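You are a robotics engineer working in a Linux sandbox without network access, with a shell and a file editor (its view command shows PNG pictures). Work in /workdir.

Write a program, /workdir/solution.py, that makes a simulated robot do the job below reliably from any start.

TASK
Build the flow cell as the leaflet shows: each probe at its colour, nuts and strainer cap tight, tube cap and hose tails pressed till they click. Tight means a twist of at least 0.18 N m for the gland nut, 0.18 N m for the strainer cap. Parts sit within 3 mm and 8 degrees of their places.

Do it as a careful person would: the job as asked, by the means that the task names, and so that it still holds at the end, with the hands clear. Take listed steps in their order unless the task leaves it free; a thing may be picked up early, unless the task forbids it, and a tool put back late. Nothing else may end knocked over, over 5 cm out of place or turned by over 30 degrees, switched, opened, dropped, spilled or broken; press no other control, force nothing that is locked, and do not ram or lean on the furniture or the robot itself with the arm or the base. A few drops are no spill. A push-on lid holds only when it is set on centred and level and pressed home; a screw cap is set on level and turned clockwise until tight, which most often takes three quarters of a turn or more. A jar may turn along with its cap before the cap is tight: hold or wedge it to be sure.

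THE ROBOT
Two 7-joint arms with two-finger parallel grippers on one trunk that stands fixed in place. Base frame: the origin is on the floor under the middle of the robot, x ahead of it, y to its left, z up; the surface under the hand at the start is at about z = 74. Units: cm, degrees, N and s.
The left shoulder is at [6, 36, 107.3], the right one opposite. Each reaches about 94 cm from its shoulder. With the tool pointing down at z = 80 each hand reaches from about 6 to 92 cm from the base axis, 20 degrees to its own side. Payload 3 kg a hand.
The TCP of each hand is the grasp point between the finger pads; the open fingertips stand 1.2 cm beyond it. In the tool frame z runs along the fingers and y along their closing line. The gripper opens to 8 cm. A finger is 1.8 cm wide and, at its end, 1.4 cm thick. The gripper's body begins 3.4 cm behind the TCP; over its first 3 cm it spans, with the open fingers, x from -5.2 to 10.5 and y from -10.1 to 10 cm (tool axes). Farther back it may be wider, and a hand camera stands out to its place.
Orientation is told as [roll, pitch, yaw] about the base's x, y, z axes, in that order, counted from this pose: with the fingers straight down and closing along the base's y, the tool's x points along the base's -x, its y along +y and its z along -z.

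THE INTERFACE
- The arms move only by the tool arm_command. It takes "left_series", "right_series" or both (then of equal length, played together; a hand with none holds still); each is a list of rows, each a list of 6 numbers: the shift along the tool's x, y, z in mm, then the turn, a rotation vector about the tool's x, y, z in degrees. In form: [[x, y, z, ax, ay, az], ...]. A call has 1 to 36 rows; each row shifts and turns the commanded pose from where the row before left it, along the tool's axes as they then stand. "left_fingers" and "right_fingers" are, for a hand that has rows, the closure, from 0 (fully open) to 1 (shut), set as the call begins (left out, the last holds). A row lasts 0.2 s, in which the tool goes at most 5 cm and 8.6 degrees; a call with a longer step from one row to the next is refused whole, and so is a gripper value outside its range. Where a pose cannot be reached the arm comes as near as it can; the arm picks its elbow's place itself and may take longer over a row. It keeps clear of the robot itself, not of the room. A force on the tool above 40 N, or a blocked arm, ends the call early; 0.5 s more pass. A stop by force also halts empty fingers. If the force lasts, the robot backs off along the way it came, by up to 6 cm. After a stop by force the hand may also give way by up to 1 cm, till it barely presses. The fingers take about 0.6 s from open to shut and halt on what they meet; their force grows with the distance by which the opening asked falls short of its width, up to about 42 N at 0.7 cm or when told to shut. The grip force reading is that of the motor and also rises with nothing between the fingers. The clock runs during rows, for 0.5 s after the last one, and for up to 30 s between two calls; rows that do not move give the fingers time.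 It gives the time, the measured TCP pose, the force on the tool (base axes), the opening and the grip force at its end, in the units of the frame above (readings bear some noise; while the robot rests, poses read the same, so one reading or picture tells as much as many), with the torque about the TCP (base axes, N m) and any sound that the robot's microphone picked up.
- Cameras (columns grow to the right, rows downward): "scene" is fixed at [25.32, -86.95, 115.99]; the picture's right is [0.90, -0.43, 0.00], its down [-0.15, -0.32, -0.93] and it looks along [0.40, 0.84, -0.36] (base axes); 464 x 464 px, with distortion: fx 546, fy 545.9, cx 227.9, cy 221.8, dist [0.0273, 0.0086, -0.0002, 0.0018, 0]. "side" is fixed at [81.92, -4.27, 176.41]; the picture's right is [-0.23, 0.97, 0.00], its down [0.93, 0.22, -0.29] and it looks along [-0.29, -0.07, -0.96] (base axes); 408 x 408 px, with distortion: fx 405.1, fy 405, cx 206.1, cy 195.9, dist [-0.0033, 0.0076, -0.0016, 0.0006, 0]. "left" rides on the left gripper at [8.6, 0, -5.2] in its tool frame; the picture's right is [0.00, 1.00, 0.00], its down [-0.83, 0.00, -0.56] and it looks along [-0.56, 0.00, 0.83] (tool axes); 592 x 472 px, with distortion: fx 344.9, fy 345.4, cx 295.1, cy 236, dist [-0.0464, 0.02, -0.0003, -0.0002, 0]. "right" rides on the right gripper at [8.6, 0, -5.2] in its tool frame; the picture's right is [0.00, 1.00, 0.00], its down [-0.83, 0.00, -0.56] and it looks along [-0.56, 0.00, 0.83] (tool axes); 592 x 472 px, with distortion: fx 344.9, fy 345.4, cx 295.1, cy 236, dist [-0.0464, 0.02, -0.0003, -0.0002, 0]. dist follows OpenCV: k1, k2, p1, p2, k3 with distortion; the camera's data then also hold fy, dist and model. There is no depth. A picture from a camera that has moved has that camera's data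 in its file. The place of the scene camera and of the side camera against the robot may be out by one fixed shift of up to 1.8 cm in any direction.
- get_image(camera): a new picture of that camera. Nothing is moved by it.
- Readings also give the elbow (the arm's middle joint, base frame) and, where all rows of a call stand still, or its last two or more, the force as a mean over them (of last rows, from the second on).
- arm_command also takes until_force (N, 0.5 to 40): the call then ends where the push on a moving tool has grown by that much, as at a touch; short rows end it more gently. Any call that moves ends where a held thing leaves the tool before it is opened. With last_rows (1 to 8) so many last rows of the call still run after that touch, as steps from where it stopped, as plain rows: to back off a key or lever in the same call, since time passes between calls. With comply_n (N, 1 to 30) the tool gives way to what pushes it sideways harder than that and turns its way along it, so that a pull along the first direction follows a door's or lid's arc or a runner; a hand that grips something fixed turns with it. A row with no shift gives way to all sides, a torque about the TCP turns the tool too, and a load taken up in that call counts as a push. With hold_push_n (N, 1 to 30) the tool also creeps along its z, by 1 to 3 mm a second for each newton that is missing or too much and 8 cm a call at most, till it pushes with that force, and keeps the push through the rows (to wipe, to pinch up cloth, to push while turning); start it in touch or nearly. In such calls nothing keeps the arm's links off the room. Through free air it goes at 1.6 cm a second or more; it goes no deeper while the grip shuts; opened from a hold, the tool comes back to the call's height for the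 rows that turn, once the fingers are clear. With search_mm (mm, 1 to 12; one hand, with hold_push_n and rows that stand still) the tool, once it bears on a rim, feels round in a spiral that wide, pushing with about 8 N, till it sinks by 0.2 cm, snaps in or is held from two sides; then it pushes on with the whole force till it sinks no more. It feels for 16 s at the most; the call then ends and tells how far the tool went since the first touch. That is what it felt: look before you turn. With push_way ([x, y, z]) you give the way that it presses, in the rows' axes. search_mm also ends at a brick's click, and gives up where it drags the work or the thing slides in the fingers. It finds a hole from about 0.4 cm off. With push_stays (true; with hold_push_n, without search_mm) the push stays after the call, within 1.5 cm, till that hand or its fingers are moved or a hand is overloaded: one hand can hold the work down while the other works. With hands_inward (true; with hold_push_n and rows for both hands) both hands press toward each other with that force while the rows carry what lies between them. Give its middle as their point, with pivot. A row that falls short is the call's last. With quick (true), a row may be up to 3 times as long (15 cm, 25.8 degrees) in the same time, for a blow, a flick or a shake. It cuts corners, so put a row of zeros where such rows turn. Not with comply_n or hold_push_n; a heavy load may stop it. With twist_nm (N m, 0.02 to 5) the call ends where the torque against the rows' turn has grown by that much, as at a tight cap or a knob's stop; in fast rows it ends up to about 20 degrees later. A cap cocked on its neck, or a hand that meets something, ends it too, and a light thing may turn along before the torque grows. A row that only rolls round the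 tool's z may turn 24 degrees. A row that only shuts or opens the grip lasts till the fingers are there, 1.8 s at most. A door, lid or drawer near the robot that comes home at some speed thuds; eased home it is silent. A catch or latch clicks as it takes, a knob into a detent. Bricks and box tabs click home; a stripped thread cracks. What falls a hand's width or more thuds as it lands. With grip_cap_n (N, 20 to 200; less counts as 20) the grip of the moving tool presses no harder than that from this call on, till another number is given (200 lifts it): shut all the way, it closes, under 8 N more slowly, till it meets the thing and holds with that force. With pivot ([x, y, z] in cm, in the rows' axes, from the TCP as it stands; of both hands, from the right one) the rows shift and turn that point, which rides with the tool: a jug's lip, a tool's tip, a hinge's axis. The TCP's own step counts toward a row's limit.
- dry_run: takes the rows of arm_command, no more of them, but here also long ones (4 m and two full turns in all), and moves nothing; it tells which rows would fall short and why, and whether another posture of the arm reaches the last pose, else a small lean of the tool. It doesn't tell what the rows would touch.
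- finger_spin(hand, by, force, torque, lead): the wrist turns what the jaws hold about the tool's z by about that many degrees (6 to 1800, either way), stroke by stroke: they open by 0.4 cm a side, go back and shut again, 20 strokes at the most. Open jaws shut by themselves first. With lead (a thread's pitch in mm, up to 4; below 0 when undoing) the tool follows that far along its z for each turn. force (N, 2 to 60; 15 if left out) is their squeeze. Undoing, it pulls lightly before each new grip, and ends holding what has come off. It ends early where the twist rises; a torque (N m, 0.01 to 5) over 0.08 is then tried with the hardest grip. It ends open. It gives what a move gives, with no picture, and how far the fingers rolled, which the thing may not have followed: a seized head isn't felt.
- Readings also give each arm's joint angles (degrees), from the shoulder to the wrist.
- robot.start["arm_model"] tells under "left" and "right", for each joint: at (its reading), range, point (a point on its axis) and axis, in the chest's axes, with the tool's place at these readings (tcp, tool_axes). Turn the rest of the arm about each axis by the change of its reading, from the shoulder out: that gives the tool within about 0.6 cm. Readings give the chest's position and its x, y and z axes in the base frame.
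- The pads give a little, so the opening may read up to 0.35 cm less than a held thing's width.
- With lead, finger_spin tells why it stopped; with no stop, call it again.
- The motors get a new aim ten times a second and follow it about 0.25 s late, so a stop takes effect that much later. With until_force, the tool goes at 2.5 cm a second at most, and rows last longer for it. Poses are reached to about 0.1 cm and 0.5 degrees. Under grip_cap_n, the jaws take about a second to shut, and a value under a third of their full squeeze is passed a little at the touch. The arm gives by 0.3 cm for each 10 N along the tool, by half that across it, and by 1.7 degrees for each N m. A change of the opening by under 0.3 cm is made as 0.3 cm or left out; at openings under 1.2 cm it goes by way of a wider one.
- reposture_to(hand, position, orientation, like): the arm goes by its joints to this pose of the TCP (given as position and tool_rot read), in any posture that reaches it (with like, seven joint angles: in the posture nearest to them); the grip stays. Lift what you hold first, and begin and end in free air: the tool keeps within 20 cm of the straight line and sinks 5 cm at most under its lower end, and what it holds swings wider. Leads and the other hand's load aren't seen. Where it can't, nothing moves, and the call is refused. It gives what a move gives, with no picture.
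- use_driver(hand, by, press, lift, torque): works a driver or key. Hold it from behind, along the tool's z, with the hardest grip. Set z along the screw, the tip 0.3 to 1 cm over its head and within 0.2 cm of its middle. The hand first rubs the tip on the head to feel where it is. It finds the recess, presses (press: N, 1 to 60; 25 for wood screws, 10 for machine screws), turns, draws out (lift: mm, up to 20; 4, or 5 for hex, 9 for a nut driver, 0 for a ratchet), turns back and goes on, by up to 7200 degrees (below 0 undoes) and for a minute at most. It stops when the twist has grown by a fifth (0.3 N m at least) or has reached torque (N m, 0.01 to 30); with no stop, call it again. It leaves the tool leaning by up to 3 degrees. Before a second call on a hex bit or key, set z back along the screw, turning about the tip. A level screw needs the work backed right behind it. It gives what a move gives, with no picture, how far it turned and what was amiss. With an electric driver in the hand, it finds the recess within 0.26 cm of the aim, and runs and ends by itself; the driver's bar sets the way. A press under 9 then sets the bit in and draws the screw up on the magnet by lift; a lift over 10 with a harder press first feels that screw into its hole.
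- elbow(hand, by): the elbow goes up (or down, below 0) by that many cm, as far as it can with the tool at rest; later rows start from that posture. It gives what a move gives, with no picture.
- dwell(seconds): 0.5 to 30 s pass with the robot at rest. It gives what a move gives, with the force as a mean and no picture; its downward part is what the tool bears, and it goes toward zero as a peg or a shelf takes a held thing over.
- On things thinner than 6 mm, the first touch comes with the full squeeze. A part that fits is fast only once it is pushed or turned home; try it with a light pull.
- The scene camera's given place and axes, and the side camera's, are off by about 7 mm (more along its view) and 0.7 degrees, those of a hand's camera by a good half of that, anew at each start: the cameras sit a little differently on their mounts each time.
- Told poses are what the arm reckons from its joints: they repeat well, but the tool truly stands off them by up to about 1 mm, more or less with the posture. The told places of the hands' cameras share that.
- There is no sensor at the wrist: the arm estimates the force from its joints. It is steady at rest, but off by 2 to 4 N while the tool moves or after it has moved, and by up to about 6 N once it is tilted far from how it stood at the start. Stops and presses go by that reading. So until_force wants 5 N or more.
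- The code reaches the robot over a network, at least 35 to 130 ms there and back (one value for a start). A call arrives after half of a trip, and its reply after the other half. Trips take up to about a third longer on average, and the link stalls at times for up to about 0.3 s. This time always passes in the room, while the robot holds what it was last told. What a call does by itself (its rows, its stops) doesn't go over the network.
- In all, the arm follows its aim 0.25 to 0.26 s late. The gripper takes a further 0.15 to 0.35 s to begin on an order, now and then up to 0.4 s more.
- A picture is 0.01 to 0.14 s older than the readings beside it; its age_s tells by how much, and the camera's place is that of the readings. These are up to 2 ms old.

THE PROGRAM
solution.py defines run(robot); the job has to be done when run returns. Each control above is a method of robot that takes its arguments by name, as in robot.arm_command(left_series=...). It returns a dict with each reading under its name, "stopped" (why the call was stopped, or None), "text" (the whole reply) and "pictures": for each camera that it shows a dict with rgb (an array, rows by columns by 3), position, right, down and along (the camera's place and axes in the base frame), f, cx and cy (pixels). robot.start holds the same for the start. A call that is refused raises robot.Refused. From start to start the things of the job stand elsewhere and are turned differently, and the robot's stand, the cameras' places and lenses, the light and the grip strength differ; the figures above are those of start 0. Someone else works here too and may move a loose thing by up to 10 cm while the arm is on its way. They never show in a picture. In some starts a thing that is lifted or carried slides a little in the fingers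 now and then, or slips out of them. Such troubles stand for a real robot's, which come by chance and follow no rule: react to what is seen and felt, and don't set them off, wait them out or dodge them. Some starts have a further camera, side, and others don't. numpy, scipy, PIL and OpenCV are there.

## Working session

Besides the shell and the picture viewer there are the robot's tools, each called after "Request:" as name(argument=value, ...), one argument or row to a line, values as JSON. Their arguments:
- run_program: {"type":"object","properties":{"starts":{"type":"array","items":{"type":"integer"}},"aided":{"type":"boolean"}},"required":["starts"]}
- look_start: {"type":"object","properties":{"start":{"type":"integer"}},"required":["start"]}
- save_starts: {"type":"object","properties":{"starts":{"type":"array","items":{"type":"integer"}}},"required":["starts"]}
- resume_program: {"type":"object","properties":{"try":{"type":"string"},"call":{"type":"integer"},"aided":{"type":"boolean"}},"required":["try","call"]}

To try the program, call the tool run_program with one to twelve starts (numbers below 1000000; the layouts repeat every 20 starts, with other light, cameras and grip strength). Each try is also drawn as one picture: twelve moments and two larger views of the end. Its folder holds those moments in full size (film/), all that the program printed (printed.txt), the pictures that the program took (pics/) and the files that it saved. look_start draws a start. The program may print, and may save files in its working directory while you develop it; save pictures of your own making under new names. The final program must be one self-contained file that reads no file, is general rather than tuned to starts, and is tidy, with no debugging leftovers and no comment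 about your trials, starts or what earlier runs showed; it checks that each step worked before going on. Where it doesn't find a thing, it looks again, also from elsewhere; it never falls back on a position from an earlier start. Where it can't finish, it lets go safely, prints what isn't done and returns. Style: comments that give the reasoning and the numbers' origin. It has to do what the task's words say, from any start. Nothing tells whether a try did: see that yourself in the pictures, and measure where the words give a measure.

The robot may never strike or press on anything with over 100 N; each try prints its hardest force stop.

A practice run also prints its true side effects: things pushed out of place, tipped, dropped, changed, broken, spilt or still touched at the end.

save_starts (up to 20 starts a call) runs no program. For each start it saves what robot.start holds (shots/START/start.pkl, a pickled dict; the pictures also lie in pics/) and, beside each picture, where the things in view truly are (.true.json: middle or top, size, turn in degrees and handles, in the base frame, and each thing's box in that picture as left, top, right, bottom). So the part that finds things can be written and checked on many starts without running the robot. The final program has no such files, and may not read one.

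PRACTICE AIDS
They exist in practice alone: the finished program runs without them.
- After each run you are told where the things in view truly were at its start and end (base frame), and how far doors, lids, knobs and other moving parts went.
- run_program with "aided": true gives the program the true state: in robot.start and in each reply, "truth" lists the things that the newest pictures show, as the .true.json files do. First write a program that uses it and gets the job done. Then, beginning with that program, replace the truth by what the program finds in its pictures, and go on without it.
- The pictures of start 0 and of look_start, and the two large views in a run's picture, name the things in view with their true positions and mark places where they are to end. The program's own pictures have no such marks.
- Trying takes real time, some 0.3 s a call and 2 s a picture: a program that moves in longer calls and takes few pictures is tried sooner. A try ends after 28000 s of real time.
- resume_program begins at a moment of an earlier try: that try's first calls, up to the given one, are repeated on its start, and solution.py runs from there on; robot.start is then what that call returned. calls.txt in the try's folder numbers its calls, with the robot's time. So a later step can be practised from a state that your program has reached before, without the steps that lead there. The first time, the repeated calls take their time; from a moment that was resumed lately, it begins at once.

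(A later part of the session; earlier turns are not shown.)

```bash
cd /workdir
for f in runs/01[1456]_*/log.txt; do grep -H "held thing left" $f | cut -c1-175; done; grep -H "## DROP" runs/016*/log.txt | cut -c1-150
```

```text
runs/011_start62/log.txt: 454  732.9     l 3 {'hold_push_n': 10, 'search_mm': 3} [70.15 -3.81 80.2 ] [   0.4    1.3 -105.5] F [0.3 1.8 1.7] T 0.22 g 0.0 27.3  stopped in row 3
runs/015_start133/log.txt: 249  427.7     l 7  [66.46 51.68 89.93] [-0.1  0.2 -8.1] F [ 2.   0.7 -0.4] T -0.03 g 0.0 25.7 thud stopped in row 7 (left hand): the held thing lef
runs/015_start135/log.txt: 108  201.4     l 8  [63.88  8.24 94.3 ] [  0.2   0.4 -39.5] F [-0.2  0.6  1.9] T -0.11 g 0.0 27.1 thud stopped in row 7 (left hand): the held thing 
runs/015_start135/log.txt: 123  232.0     l 7  [63.88 11.51 83.05] [   0.1    1.  -128.2] F [-0.9 -0.3 -0.5] T -0.13 g 0.0 31.5  stopped in row 5 (left hand): the held thing l
runs/015_start135/log.txt: 188  336.6     l 7  [75.11 35.69 87.82] [  0.    0.1 -22.8] F [ 0.8 -0.2 -0.4] T -0.16 g 0.0 30.8  stopped in row 4 (left hand): the held thing left
runs/016_start124/log.txt: 631 1220.2     r 7  [ 61.66 -26.15  89.44] [ 0.4  0.  51.5] F [ 2.  -3.1  1.5] T 0.01 g 0.0 14.7 thud stopped in row 3 (right hand): the held thing 
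runs/016_start125/log.txt:  59  142.2     l 7  [49.96 24.17 84.12] [ 0.4  0.2 -0.2] F [ 0.7  0.3 -0.5] T 0.05 g 0.43 0.0  stopped in row 5 (left hand): the held thing left the
runs/016_start129/log.txt: 141  248.6     l 7  [67.95 45.06 87.68] [  0.1   0.2 -15.2] F [-1.   0.4 -0.7] T 0.1 g 0.0 27.1  stopped in row 4 (left hand): the held thing left t
runs/016_start140/log.txt:  39  118.9     r 7  [49.85 14.4  87.72] [-0.3  0.   0.3] F [ 0.  -0.2 -0.2] T -0.16 g 0.0 0.1  stopped in row 7 (right hand): the held thing left th
runs/016_start140/log.txt: 112  245.5     r 7  [48.22  0.09 83.94] [-0.2 -0.1 60.1] F [ 0.3 -0.3  0.4] T -0.06 g 0.58 0.1  stopped in row 5 (right hand): the held thing left t
runs/016_start140/log.txt: 251  546.1     l 10  [ 67.14 -15.95  94.48] [  0.2 -11.  -59.6] F [ 2.5 -1.7 -0.4] T -0.08 g 0.0 32.5 thud stopped in row 10 (left hand): the held t
runs/016_start152/log.txt: 425  851.4     l 3  [68.33  5.29 90.42] [ -0.6  -2.3 -44.9] F [-1.1 -1.7 -0.6] T -0.06 g 0.0 24.3  stopped in row 3 (left hand): the held thing left
runs/016_start124/log.txt: 172  298.8 ## DROP red probe transit 0.84 [67.78 -8.11 94.21]
runs/016_start124/log.txt: 457  911.4 ## DROP screen transit 0.71 [65.38 -6.19 92.4 ]
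runs/016_start124/log.txt: 510 1012.2 ## DROP strainer cap transit 0.78 [66.36  1.99 90.7 ]
runs/016_start124/log.txt: 712 1372.3 ## DROP tube cap transit 0.58 [ 66.94 -24.95  89.18]
runs/016_start124/log.txt: 863 1627.1 ## DROP hose tail transit 0.82 [ 62.2  -14.6   92.76]
runs/016_start125/log.txt: 102  216.7 ## DROP seal transit 0.53 [66.81 12.29 89.53]
runs/016_start125/log.txt: 193  344.3 ## DROP nut lift 0.71 [63.56 21.15 85.78]
runs/016_start125/log.txt: 370  671.2 ## DROP screen transit 0.8 [ 48.57 -13.79  92.67]
runs/016_start125/log.txt: 462 1052.8 ## DROP strainer cap descent 0.61 [ 46.23 -10.35  87.01]
runs/016_start125/log.txt: 642 1403.7 ## DROP tube cap transit 0.75 [65.04 -5.22 89.38]
runs/016_start127/log.txt: 318  566.8 ## DROP screen descent 0.49 [71.46  3.9  87.2 ]
runs/016_start127/log.txt: 383  811.0 ## DROP sight tube lift 0.66 [ 69.65 -24.11  91.61]
runs/016_start129/log.txt: 330  557.9 ## DROP screen lift 0.66 [ 61.5  -16.48  88.41]
runs/016_start129/log.txt: 437  909.0 ## DROP strainer cap lift 0.83 [ 60.44 -21.23  88.57]
runs/016_start129/log.txt: 520 1054.2 ## DROP sight tube descent 0.6 [65.12 17.33 89.85]
runs/016_start129/log.txt: 698 1471.7 ## DROP tube cap transit 0.99 [65.09 17.33 89.53]
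runs/016_start140/log.txt: 142  298.9 ## DROP seal transit 0.67 [ 52.45 -14.3   89.14]
runs/016_start141/log.txt:  62  138.5 ## DROP seal transit 0.47 [59.64 18.66 89.25]
runs/016_start141/log.txt: 173  301.9 ## DROP red probe transit 0.82 [66.24 13.07 94.29]
runs/016_start141/log.txt: 384  673.0 ## DROP screen transit 0.95 [62.5  -8.4  92.34]
runs/016_start141/log.txt: 440  783.3 ## DROP strainer cap transit 0.92 [62.56 -8.41 90.57]
runs/016_start141/log.txt: 665 1229.6 ## DROP hose tail transit 0.85 [66.76 -8.17 92.22]
runs/016_start146/log.txt:  59  139.2 ## DROP seal lift 0.82 [61.97 19.69 87.02]
runs/016_start146/log.txt: 384  663.3 ## DROP sight tube lift 0.67 [ 73.03 -27.04  91.72]
runs/016_start146/log.txt: 501  832.5 ## DROP hose tail transit 0.56 [64.35 -4.37 94.79]
runs/016_start152/log.txt: 260  476.9 ## DROP nut transit 0.61 [67.08 -0.42 90.48]
runs/016_start152/log.txt: 365  694.6 ## DROP strainer cap transit 0.67 [66.13 -5.96 90.59]
runs/016_start152/log.txt: 505 1003.9 ## DROP sight tube descent 0.71 [ 67.77 -18.63  89.68]
runs/016_start152/log.txt: 620 1372.8 ## DROP hose tail descent 0.51 [62.87  5.48 83.47]
```

```bash
cd /workdir && ls && wc -l src/*.py
```

```text
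__pycache__
data
dev
pics
runs
shots
solution.py
src
src_014
src_015
src_016
start0
v
    99 src/10_head.py
   319 src/20_view.py
   142 src/30_bench.py
   327 src/40_parts.py
    91 src/45_close.py
   110 src/50_map.py
   318 src/60_arm.py
   367 src/70_plan.py
   482 src/80_job.py
  2255 total
```

```bash
cd /workdir && cat src/80_job.py
```

```text
# ------------------------------------------------------------------ the job

# Each arm's first pictures: the place (for the left arm), the distance, the yaw and the lean.
SURVEY = (((62, 42), 36, 0, 12), ((64, 36), 32, -75, 15), ((62, 20), 36, 0, 12), ((70, 2), 38, -15, 0))
# Its pictures of the block: the distance, the yaw, the lean and the fingers' opening.
CALIBRATION = ((26, 0, 10, 8), (24, -90, 10, 4), (20, -45, 5, 2))
# Where a lost part is looked for; the pictures of neighbouring places overlap.
SEARCH = grid((50, 70), (-50, -25, 0, 25, 50), [TABLE])
# The TCP's height for turning: the tips are on the nut, and the palm is 0.3 above the probes.
TURNING = 82.25
PITCH = 0.15


class Lost(Exception):
    """Something that the job needs is nowhere to be seen."""


class Job:
    """Each step is chosen from what is known then, so after a mishap the work simply goes on from there."""

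    def __init__(self, robot):
        readings = dict(robot.start)
        self.robot, self.arms = robot, [Arm(robot, name, readings) for name in SIDE]
        self.arm = self.arms[0]      # the one at work; the other is parked
        self.bench, self.seats = Bench(), []
        self.doubts = []             # places where something may have moved
        self.misses = []             # parts that were not found or not caught where they were seen
        self.shifts = Counter()      # how often parts were moved out of the way for each seat
        self.block_moved = False

    def planner(self, seat=None):
        return Planner(self.arms, self.bench, seat)

    def use(self, arm):
        for other in self.arms:
            if other is not arm:
                other.park(self.bench.obstacles())
        self.arm = arm
        return arm

    def reach(self, arm, tool, **options):
        """Brings a hand to a pose, and lets it settle there."""
        self.use(arm).travel(tool, self.bench.obstacles(), still=2, **options)

    def look_from(self, arm, tool, **options):
        self.reach(arm, tool, **options)
        return arm.look()

    def looks_at(self, place, distance, count, leans=(12,)):
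        arm, tools = self.planner().viewpoints(place, distance, count, leans)
        for tool in tools:
            view = self.look_from(arm, tool)
            yield view.without([arm.held.carried(view.tool)] if arm.held else [])

    # ............................................................. looking

    def survey(self, swivel):
        """Finds everything and calibrates both cameras; another swivel gives other viewpoints."""
        bench, wide, close, fits = self.bench, {}, {}, {}

        def look(arm, place, distance, yaw, lean, gap=8):
            tool = arm.within_reach(viewpoint(place, distance, arm.side * (yaw - swivel), lean))
            return self.look_from(arm, arm.lifted(tool, bench.obstacles()), gap=gap)

        for arm in self.arms:
            wide[arm] = [look(arm, (x, arm.side * y, TABLE + 1), *how) for (x, y), *how in SURVEY]
        middle = [view for arm in self.arms for view in wide[arm][2:]]
        bench.leaflet = flat(*find_leaflet(middle).values)
        guess = spot_block([middle[:2], middle[2:]])
        for arm in reversed(self.arms):
            close[arm] = [look(arm, (*guess[:2], BAR[1][2]), *how) for how in CALIBRATION]
            mount, fit = calibrate(close[arm], guess)
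            if fit.share < 0.75:
                mount, fit = calibrate(close[arm], find_block(close[arm]).values)
            if fit.share < 0.65 or norm(fit.values[:2] - guess[:2]) > 8:
                raise Failed(f"the {arm.name} camera does not see the block clearly where it was spotted")
            arm.mount, fits[arm] = mount, fit
        blocks = np.array([flat(*fit.values[:4]) for fit in fits.values()])
        if norm(blocks[0, :2, 3] - blocks[1, :2, 3]) > 0.8 or angle_between(*blocks[:, :3, 0]) > 3:
            raise Failed("the two cameras disagree on where the block is")
        agreed = blocks[:, :3, 3].mean(0) * (1, 1, 0)
        bench.block = flat(*agreed[:2], bearing(blocks[:, :3, 0].mean(0)))
        for arm, block in zip(fits, blocks):
            change = agreed - block[:3, 3]
            arm.offset, arm.aim = arm.offset + change, shifted(arm.aim, change)
            for view in wide[arm] + close[arm]:
                view.tool = shifted(view.tool, change)
                view.set_mount(arm.mount)
        bench.leaflet = flat(*find_leaflet(middle).values)
        bench.trays = {arm.name: flat(*find_tray(wide[arm][:3], arm.name).values) for arm in self.arms}
        self.seats = leaflet_steps(label_colours(close[self.arm], bench.block))
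        self.take_stock([view for views in wide.values() for view in views])

    def missing(self):
        """The parts that are still needed and whose place is not known."""
        known = self.bench.loose + [arm.held for arm in self.arms if arm.held]
        return (Counter(seat.kind for seat in self.seats if seat not in self.bench.fitted)
                - Counter(part.kind for part in known))

    def times_missed(self, part):
        return sum(miss.kind is part.kind and norm(miss.middle - part.middle) < 0.7 for miss in self.misses)

    def take_stock(self, views):
        """Brings the list of loose parts up to date, as far as these pictures show them."""
        before, doubtful = self.bench.loose, []
        loose = self.bench.loose = []
        for part in before:
            near = showing(views, part.middle)
            again = relocate(near, part, self.bench.floor_at) if len(near) > 1 else part
            (loose if again else doubtful).append(again or part)
        # What was missed three times is something else that looks like a part.
        lookalikes = [part for part in self.misses if self.times_missed(part) > 2]
        for on_block in (False, True):
            loose += find_parts(views, self.missing(), self.bench, loose + lookalikes, on_block)
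        # A part that shows neither here nor elsewhere may merely be hidden.
        for part in doubtful:
            if self.missing()[part.kind]:
                loose.append(part)

    def review(self, place):
        place = np.clip(place, (44, -58, TABLE + 1), (74, 58, TABLE + 1))
        self.take_stock(list(self.looks_at(place, 28, 3)))

    def search(self, kinds):
        """Looks all over the bench, from near the hand outward, until no part of these kinds is missing."""
        for place in sorted(SEARCH, key=lambda place: norm(place - self.arm.aim[:3, 3])):
            if not any(self.missing()[kind] for kind in kinds):
                return
            self.review(place)

    def find_block_again(self):
        views = list(self.looks_at(self.bench.block[:3, 3] + TABLE * Z, 36, 2))
        fit = find_block(views)
        if fit.share < 0.45:
            raise Failed("the block is not to be seen")
        self.bench.move_block(flat(*fit.values))
        self.block_moved = False

    def register(self, view, seat):
        """Measures the seat in the very picture that guides the hand, so that the camera's errors cancel."""
        bench = self.bench
        block, fit = refit_block([view.without(bench.fitted.values())], bench.block, PORTS[seat.port][0])
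        if fit.share < 0.4:
            self.block_moved = True
            raise Failed(f"only {fit.share:.0%} of the block's edges are where they were")
        bench.move_block(block)

    def seen_in(self, view, seat, depth):
        """The part that a picture shows in a seat, or up to depth above it."""
        self.register(view.without([seat.expected(self.bench)]), seat)
        if seat.kind is NUT:
            # From 5 up, the probe stands out of the nut and hides its bore.
            view = view.without([replace(self.bench.fitted[seat.mate], sunk=5.0)])
        return find_in_port([view], seat.expected(self.bench), depth)

    def inspect(self, seat):
        """Looks whether the part that was let go at a seat is in it."""
        kind, bench = seat.kind, self.bench
        middle = seat.expected(bench).middle
        if kind is FLOAT:
            # It shows only from straight above, through the tube's mouth.
            views, depth = self.looks_at(middle, 19, 2, (28.5,)), 0
        else:
            views, depth = self.looks_at(middle, 19, 2), seat.entry - seat.home
            if norm((self.arm.aim[:3, 3] - middle)[:2]) < 3:
                views = chain([self.arm.look()], views)
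        part = None
        for view in views:
            part = self.seen_in(view, seat, depth) or part
            # The task allows 0.3; a thread or a catch takes a part in from somewhat higher.
            limit = seat.let_go + 0.4 if seat.finish else seat.home + 0.3
            if part and (kind is FLOAT or part.at(0)[2] < limit):
                bench.fitted[seat] = part if seat.finish else seat.settled(part)
                seat.visited, seat.done = False, not seat.finish
                return
        seat.visited = False
        if part:
            bench.loose.append(part)
            raise Failed(f"it stands {part.at(0)[2] - seat.home:.1f} cm too high")
        raise Failed("it is not to be seen in its place", near=middle)

    # ............................................................ handling

    def choose_and_fetch(self, seat):
        """Takes up a part for the seat, or first one that is in the way or about to be shut in."""
        planner = self.planner(seat)
        parts = [part for part in self.bench.loose if part.kind is seat.kind]
        move = planner.fetching(parts, self.arms)
        if self.shifts[seat] < 4:
            for other in planner.shut_in(self.seats) if move.arm else planner.blockers(parts):
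                aside = self.planner().fetching([other], self.arms)
                if aside.arm:
                    self.shifts[seat] += 1
                    return self.fetch(aside, None)
        if not move.arm:
            raise Failed(f"there is no room to take the {seat.kind.name}", near=parts[0].middle)
        self.fetch(move, seat)

    def fetch(self, move, seat):
        arm, seen, bench = move.arm, move.part, self.bench
        yaw = yaw_and_lean(move.tool)[0]
        views = []
        if seen.lying:
            # Seen along its length alone, its slope cannot be told.
            side = min((arm.lifted(viewpoint(seen.middle, 18, yaw + way, 12), bench.obstacles())
                        for way in (-70, 70)), key=arm.strain)
            views += [self.look_from(arm, side)] if arm.strain(side) < np.inf else []
        views.append(self.look_from(arm, raised(move.tool, 5), gap=move.gap))
        # A part that was found again just where the close look had missed it is believed.
        part = relocate(views, seen, bench.floor_at) or (seen if self.times_missed(seen) else None)
        bench.forget(seen)
        if part is None:
            self.misses.append(seen)
            raise Failed(f"the {seen.kind.name} is no longer where it was", near=seen.middle)
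        bench.loose.append(part)
        move = self.planner(seat).fetching([part], [arm], (yaw, yaw - 8, yaw + 8))
        if not move.arm:
            raise Failed(f"the {part.kind.name} cannot be taken from this side")
        self.reach(arm, raised(move.tool, 3.5), gap=move.gap)
        bench.forget(part)
        try:
            short = arm.lower(move.tool, 0.5, 10)
            held = move.held.carried(frame(moved(inverse(arm.pose), move.tool[:3, 3]) * (1, 0, 1)))
            if short > 0.35 or not contact(held)[0]:
                raise Failed(f"the hand met something on its way down to the {part.kind.name}")
            arm.grip(held)
        except Failed as trouble:
            self.misses.append(part)
            raise Failed(str(trouble), near=part.middle) from None
        arm.go(raised(arm.aim, 2.5), arm.lifted(raised(arm.aim, 2.5), bench.obstacles()), step=2.5)

    def deliver(self, arm, seat):
        """Takes the part in a hand one step on: into its seat, to the other hand, or onto the bench."""
        arm.go(arm.lifted(arm.aim, self.bench.obstacles()), still=1)
        arm.held = refit_held(arm.look(), arm.held)
        # After two setbacks the part may not be held as the picture suggests; a new grasp settles that.
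        wanted = arm.held.kind is seat.kind and arm.setbacks < 2
        move = self.planner(seat if wanted else None).onward(arm, arm.held)
        if move.arm is arm:
            self.insert(move, seat)
        elif move.arm:
            self.hand_over(arm, move)
        else:
            self.put_down(arm)

    def put_down(self, arm):
        seat = next(seat for seat in self.seats if seat.kind is arm.held.kind and not seat.done)
        move = self.planner(seat).setting_down(arm, arm.held)
        if not move.arm:
            raise Failed(f"there is no room to put the {arm.held.kind.name} down")
        self.reach(arm, raised(move.tool, 2))
        arm.lower(raised(move.tool, -0.4), 0.2, 6)
        arm.release(move.gap)
        self.bench.loose.append(move.part)
        arm.go(raised(arm.aim, 3), step=1.5)

    def hand_over(self, giver, move):
        taker, new = move.arm, move.held
        yaw, lean = yaw_and_lean(move.tool)
        view = self.look_from(giver, meeting_pose(giver, -2 * lean))
        giver.held = refit_held(view, move.part)
        top = new.kind.length
        if norm(giver.held.at(top) - move.part.at(top)) > 0.35:
            return     # it has slid, so the handover is planned anew
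        part = giver.held.carried(view.tool)

        def taking(back):
            return carrying(new, top, part.at(top), yaw, lean) @ frame(-back * Z)

        self.arm = taker
        taker.travel(taking(12), self.bench.obstacles(), gap=move.gap)
        try:
            taker.go(taking(3.5), step=2.5, still=2)
            # The taker's own camera measures the end that stands out of the giver's fingers.
            end = replace(part, sunk=new.kind.tips - 0.3)
            end = refit([taker.look()], end, (0.15, 0.15, 0.15, 2, 2), (8, 5, 3, 2), top)
            part = replace(end, sunk=-1.0) if end.fit.share > 0.4 else part
            if taker.lower(taking(0), 0.4) > 0.3:
                raise Failed("the hands met too early")
            held = part.carried(inverse(taker.pose))
            taker.grip(held.placed(along(held.at(0) * (1, 0, 1), held.axis * (1, 0, 1))))
            giver.release(giver.gap + 1.5)
        finally:
            empty = taker if giver.held else giver
            empty.go(empty.aim @ frame(-9 * Z), step=2)
            self.arm = giver if giver.held else taker
        self.use(taker)

    def line_up(self, move, seat):
        """Brings a held part just over its opening, by sight; gives the move that is left."""
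        arm, yaw = move.arm, yaw_and_lean(move.tool)[0]
        arm.held = move.held

        def over(rise):
            return shifted(move.tool, seat.place(self.bench, seat.entry + rise) - moved(move.tool, move.held.at(0)))

        for attempt, rise in enumerate((2.5, 0.45, 0.45, 0.45)):
            if attempt > 1:
                arm.go(over(1.2))     # the joints stick: a small step sideways alone is not followed
            view = self.look_from(arm, over(rise), **({"until_force": 12} if attempt else {}))
            arm.held = refit_held(view, arm.held)
            view = view.without([arm.held.carried(view.tool)])
            self.register(view, seat)
            if seat.mate and attempt == 0:
                # A part in a port has some play, and it is its mouth that counts.
                mate = self.bench.fitted[seat.mate]
                mate = refit([view], mate, (0.06, 0.06, 0.05, 1, 1), (6, 4, 3, 2), mate.sunk)
                if mate.fit.share > 0.35:
                    self.bench.fitted[seat.mate] = seat.mate.settled(mate)
            move = self.planner(seat).seating(arm, arm.held, [yaw])
            if not move.arm:
                raise Failed("it has shifted in the fingers")
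            miss = inverse(view.tool) @ over(rise)
            if attempt and norm((over(rise) - view.tool)[:2, 3]) < 0.07 and angle_between(miss[:3, 2], Z) < 1.5:
                break
        return move

    def insert(self, move, seat):
        move = self.line_up(move, seat)
        arm = move.arm
        seat.visited, arm.heard = True, ""
        # It aims 0.15 too deep, so that the part is felt to bear. A stop 0.3 early is a rim.
        for force in (8, 10, 13):
            if arm.lower(raised(move.tool, -0.15), 0.25, force) < 0.45:
                break
            # Feeling about would only drag a probe's seal along.
            if seat.kind not in PROBES.values():
                arm.feel_in()
        else:
            seat.visited = False
            raise Failed(f"it sticks {(arm.aim - move.tool)[2, 3]:.1f} cm short of its seat")
        seat.felt, seat.turned = True, 0.0
        if seat.finish == "click" and moved(move.tool, move.held.at(0))[2] < seat.let_go + 0.05:
            arm.press()
        arm.release(move.gap)
        if seat.finish == "click" and arm.clicked:
            self.bench.fitted[seat], seat.visited, seat.done = seat.expected(self.bench), False, True
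        arm.go(raised(arm.aim, 5), step=2.5, still=1)

    def press_home(self, seat):
        """Presses a part that has not clicked yet with the shut fingertips."""
        move = self.planner(seat).pressing()
        if move.arm:
            arm = move.arm
            self.register(self.look_from(arm, raised(move.tool, 4), gap=0, grip_cap_n=20), seat)
            self.reach(arm, raised(move.tool, 1))
            arm.heard = ""
            arm.lower(raised(move.tool, -0.8), 0.2)
            arm.press()
            arm.go(raised(arm.aim, 4), step=2.5, still=1)
            seat.done = arm.clicked
        if not seat.done:
            raise Failed("it did not click")

    def tighten(self, seat):
        """Turns a nut or cap clockwise, stroke by stroke, until two strokes in a row meet a firm twist.

        The stop is set to 0.5 N m, as the torque reading wanders by 0.2; that is well over the 0.18
        asked for. Fingers that slip before it still twist harder than 0.18, so the turning also
        ends after 1800 degrees: the thread is three turns long.
        """
        arm, low, high = self.planner(seat).turning(TURNING)
        if not arm:
            raise Failed("there is no room to turn it")
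        kind, bench = seat.kind, self.bench
        gap = 2 * kind.radius + 1.1

        def start(rise):
            return frame(replace(seat, mate=None).place(bench, TURNING + rise), tool_axes(high, 0))

        self.register(self.look_from(arm, start(4), gap=gap), seat)
        self.reach(arm, start(2))
        if arm.lower(start(0.15), 0.4, 10) > 0.35:
            raise Failed("the hand met something on its way down to it")
        stops, most = 0, seat.turned + 1800
        while True:
            arm.grip(top_hold(kind, 0, kind.length - 0.8))
            try:
                before = arm.unwrapped_yaw(arm.pose)
                # The stop comes late in fast rows, so they slow down toward the thread's end.
                stopped = arm.roll(high - low, 24 if seat.turned < 500 and not stops else 12, PITCH, twist_nm=0.5)
                stroke = before - arm.unwrapped_yaw(arm.pose)
            finally:
                arm.release(gap)
            seat.turned += stroke
            stops = (stops + 1 if stroke < 70 else 1) if stopped else 0
            if stops == 2 or seat.turned > most:
                break
            arm.roll(-stroke)
            arm.go(start(0.15 if seat.turned < 500 else 0.05), still=1)
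        arm.go(raised(arm.aim, 5), step=2.5, still=2)
        part = self.seen_in(arm.look(), seat, 1.0)
        # The whole thread is only 0.45 long. After a firm stop past its second turn, the picture need
        # only show that the part is still on; otherwise it has to show that it is down.
        if part is None or part.at(0)[2] > seat.home + (0.4 if stops == 2 and seat.turned > 720 else 0.2):
            raise Failed(f"it is not seen to be down after {seat.turned:.0f} degrees")
        bench.fitted[seat], seat.done = seat.settled(part), True

    # .......................................................... the sequence

    def advance(self, seat):
        """One step toward finishing a seat."""
        holders = [arm for arm in self.arms if arm.held]
        if self.block_moved:
            self.find_block_again()
        elif holders:
            self.deliver(self.use(holders[0]), seat)
        elif seat in self.bench.fitted:
            try:
                (self.tighten if seat.finish == "turn" else self.press_home)(seat)
            finally:
                if not seat.done:
                    del self.bench.fitted[seat]
                    seat.visited = True
        elif seat.visited:
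            self.inspect(seat)
        elif self.doubts:
            self.review(self.doubts.pop())
        elif any(part.kind is seat.kind for part in self.bench.loose):
            self.choose_and_fetch(seat)
        else:
            self.recover_lost(seat)

    def recover_lost(self, seat):
        count = self.missing()[seat.kind]
        self.search([seat.kind])
        if self.missing()[seat.kind] < count:
            return
        if seat.felt:
            print(f"{seat} was felt to go in and is nowhere else, but no picture confirms it.")
            self.bench.fitted[seat], seat.done = seat.expected(self.bench), not seat.finish
        elif self.misses:
            self.misses.clear()
        else:
            raise Lost(f"no {seat.kind.name} is to be seen on the bench")

    def attempt(self, what, step, *arguments):
        """Runs a step. If it fails, notes how and where, and gives False."""
        try:
            step(*arguments)
            return True
        except (Failed, self.robot.Refused) as trouble:
            print(f"{what}: {trouble}")
            for arm in self.arms:
                arm.aim = arm.pose
            self.arm.mishaps.append(self.arm.aim)
            self.arm.setbacks += 1
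            if getattr(trouble, "near", None) is not None:
                self.doubts.append(np.array(trouble.near))
            return False

    def build(self):
        if not any(self.attempt("Survey", self.survey, swivel) for swivel in (0, 15, 30)):
            raise Lost("the block is not to be seen clearly")
        # A part whose place is unknown could be knocked over.
        self.attempt("Search", self.search, KINDS)
        for seat in self.seats:
            for _ in range(45):     # a seat takes 3 to 5 steps, and a mishap as many again
                self.attempt(f"At {seat}", self.advance, seat)
                if seat.done:
                    break
            else:
                raise Lost(f"{seat} could not be finished")

    def stand_back(self):
        for arm in self.arms:
            for _ in range(3):
                if arm.held:
                    self.attempt("Letting go", self.put_down, arm)
        for arm in sorted(self.arms, key=lambda arm: arm is not self.arm):
            self.attempt("Parking", arm.park, self.bench.obstacles())


def run(robot):
    job = Job(robot)
    try:
        job.build()
    except Exception as reason:     # whatever it is, the hands must still let go and stand back
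        print(f"Stopping: {reason}.")
    job.stand_back()
    undone = [str(seat) for seat in job.seats if not seat.done] if job.seats else ["everything"]
    print("Not done: " + "; ".join(undone) if undone else "The flow cell is built.")
```

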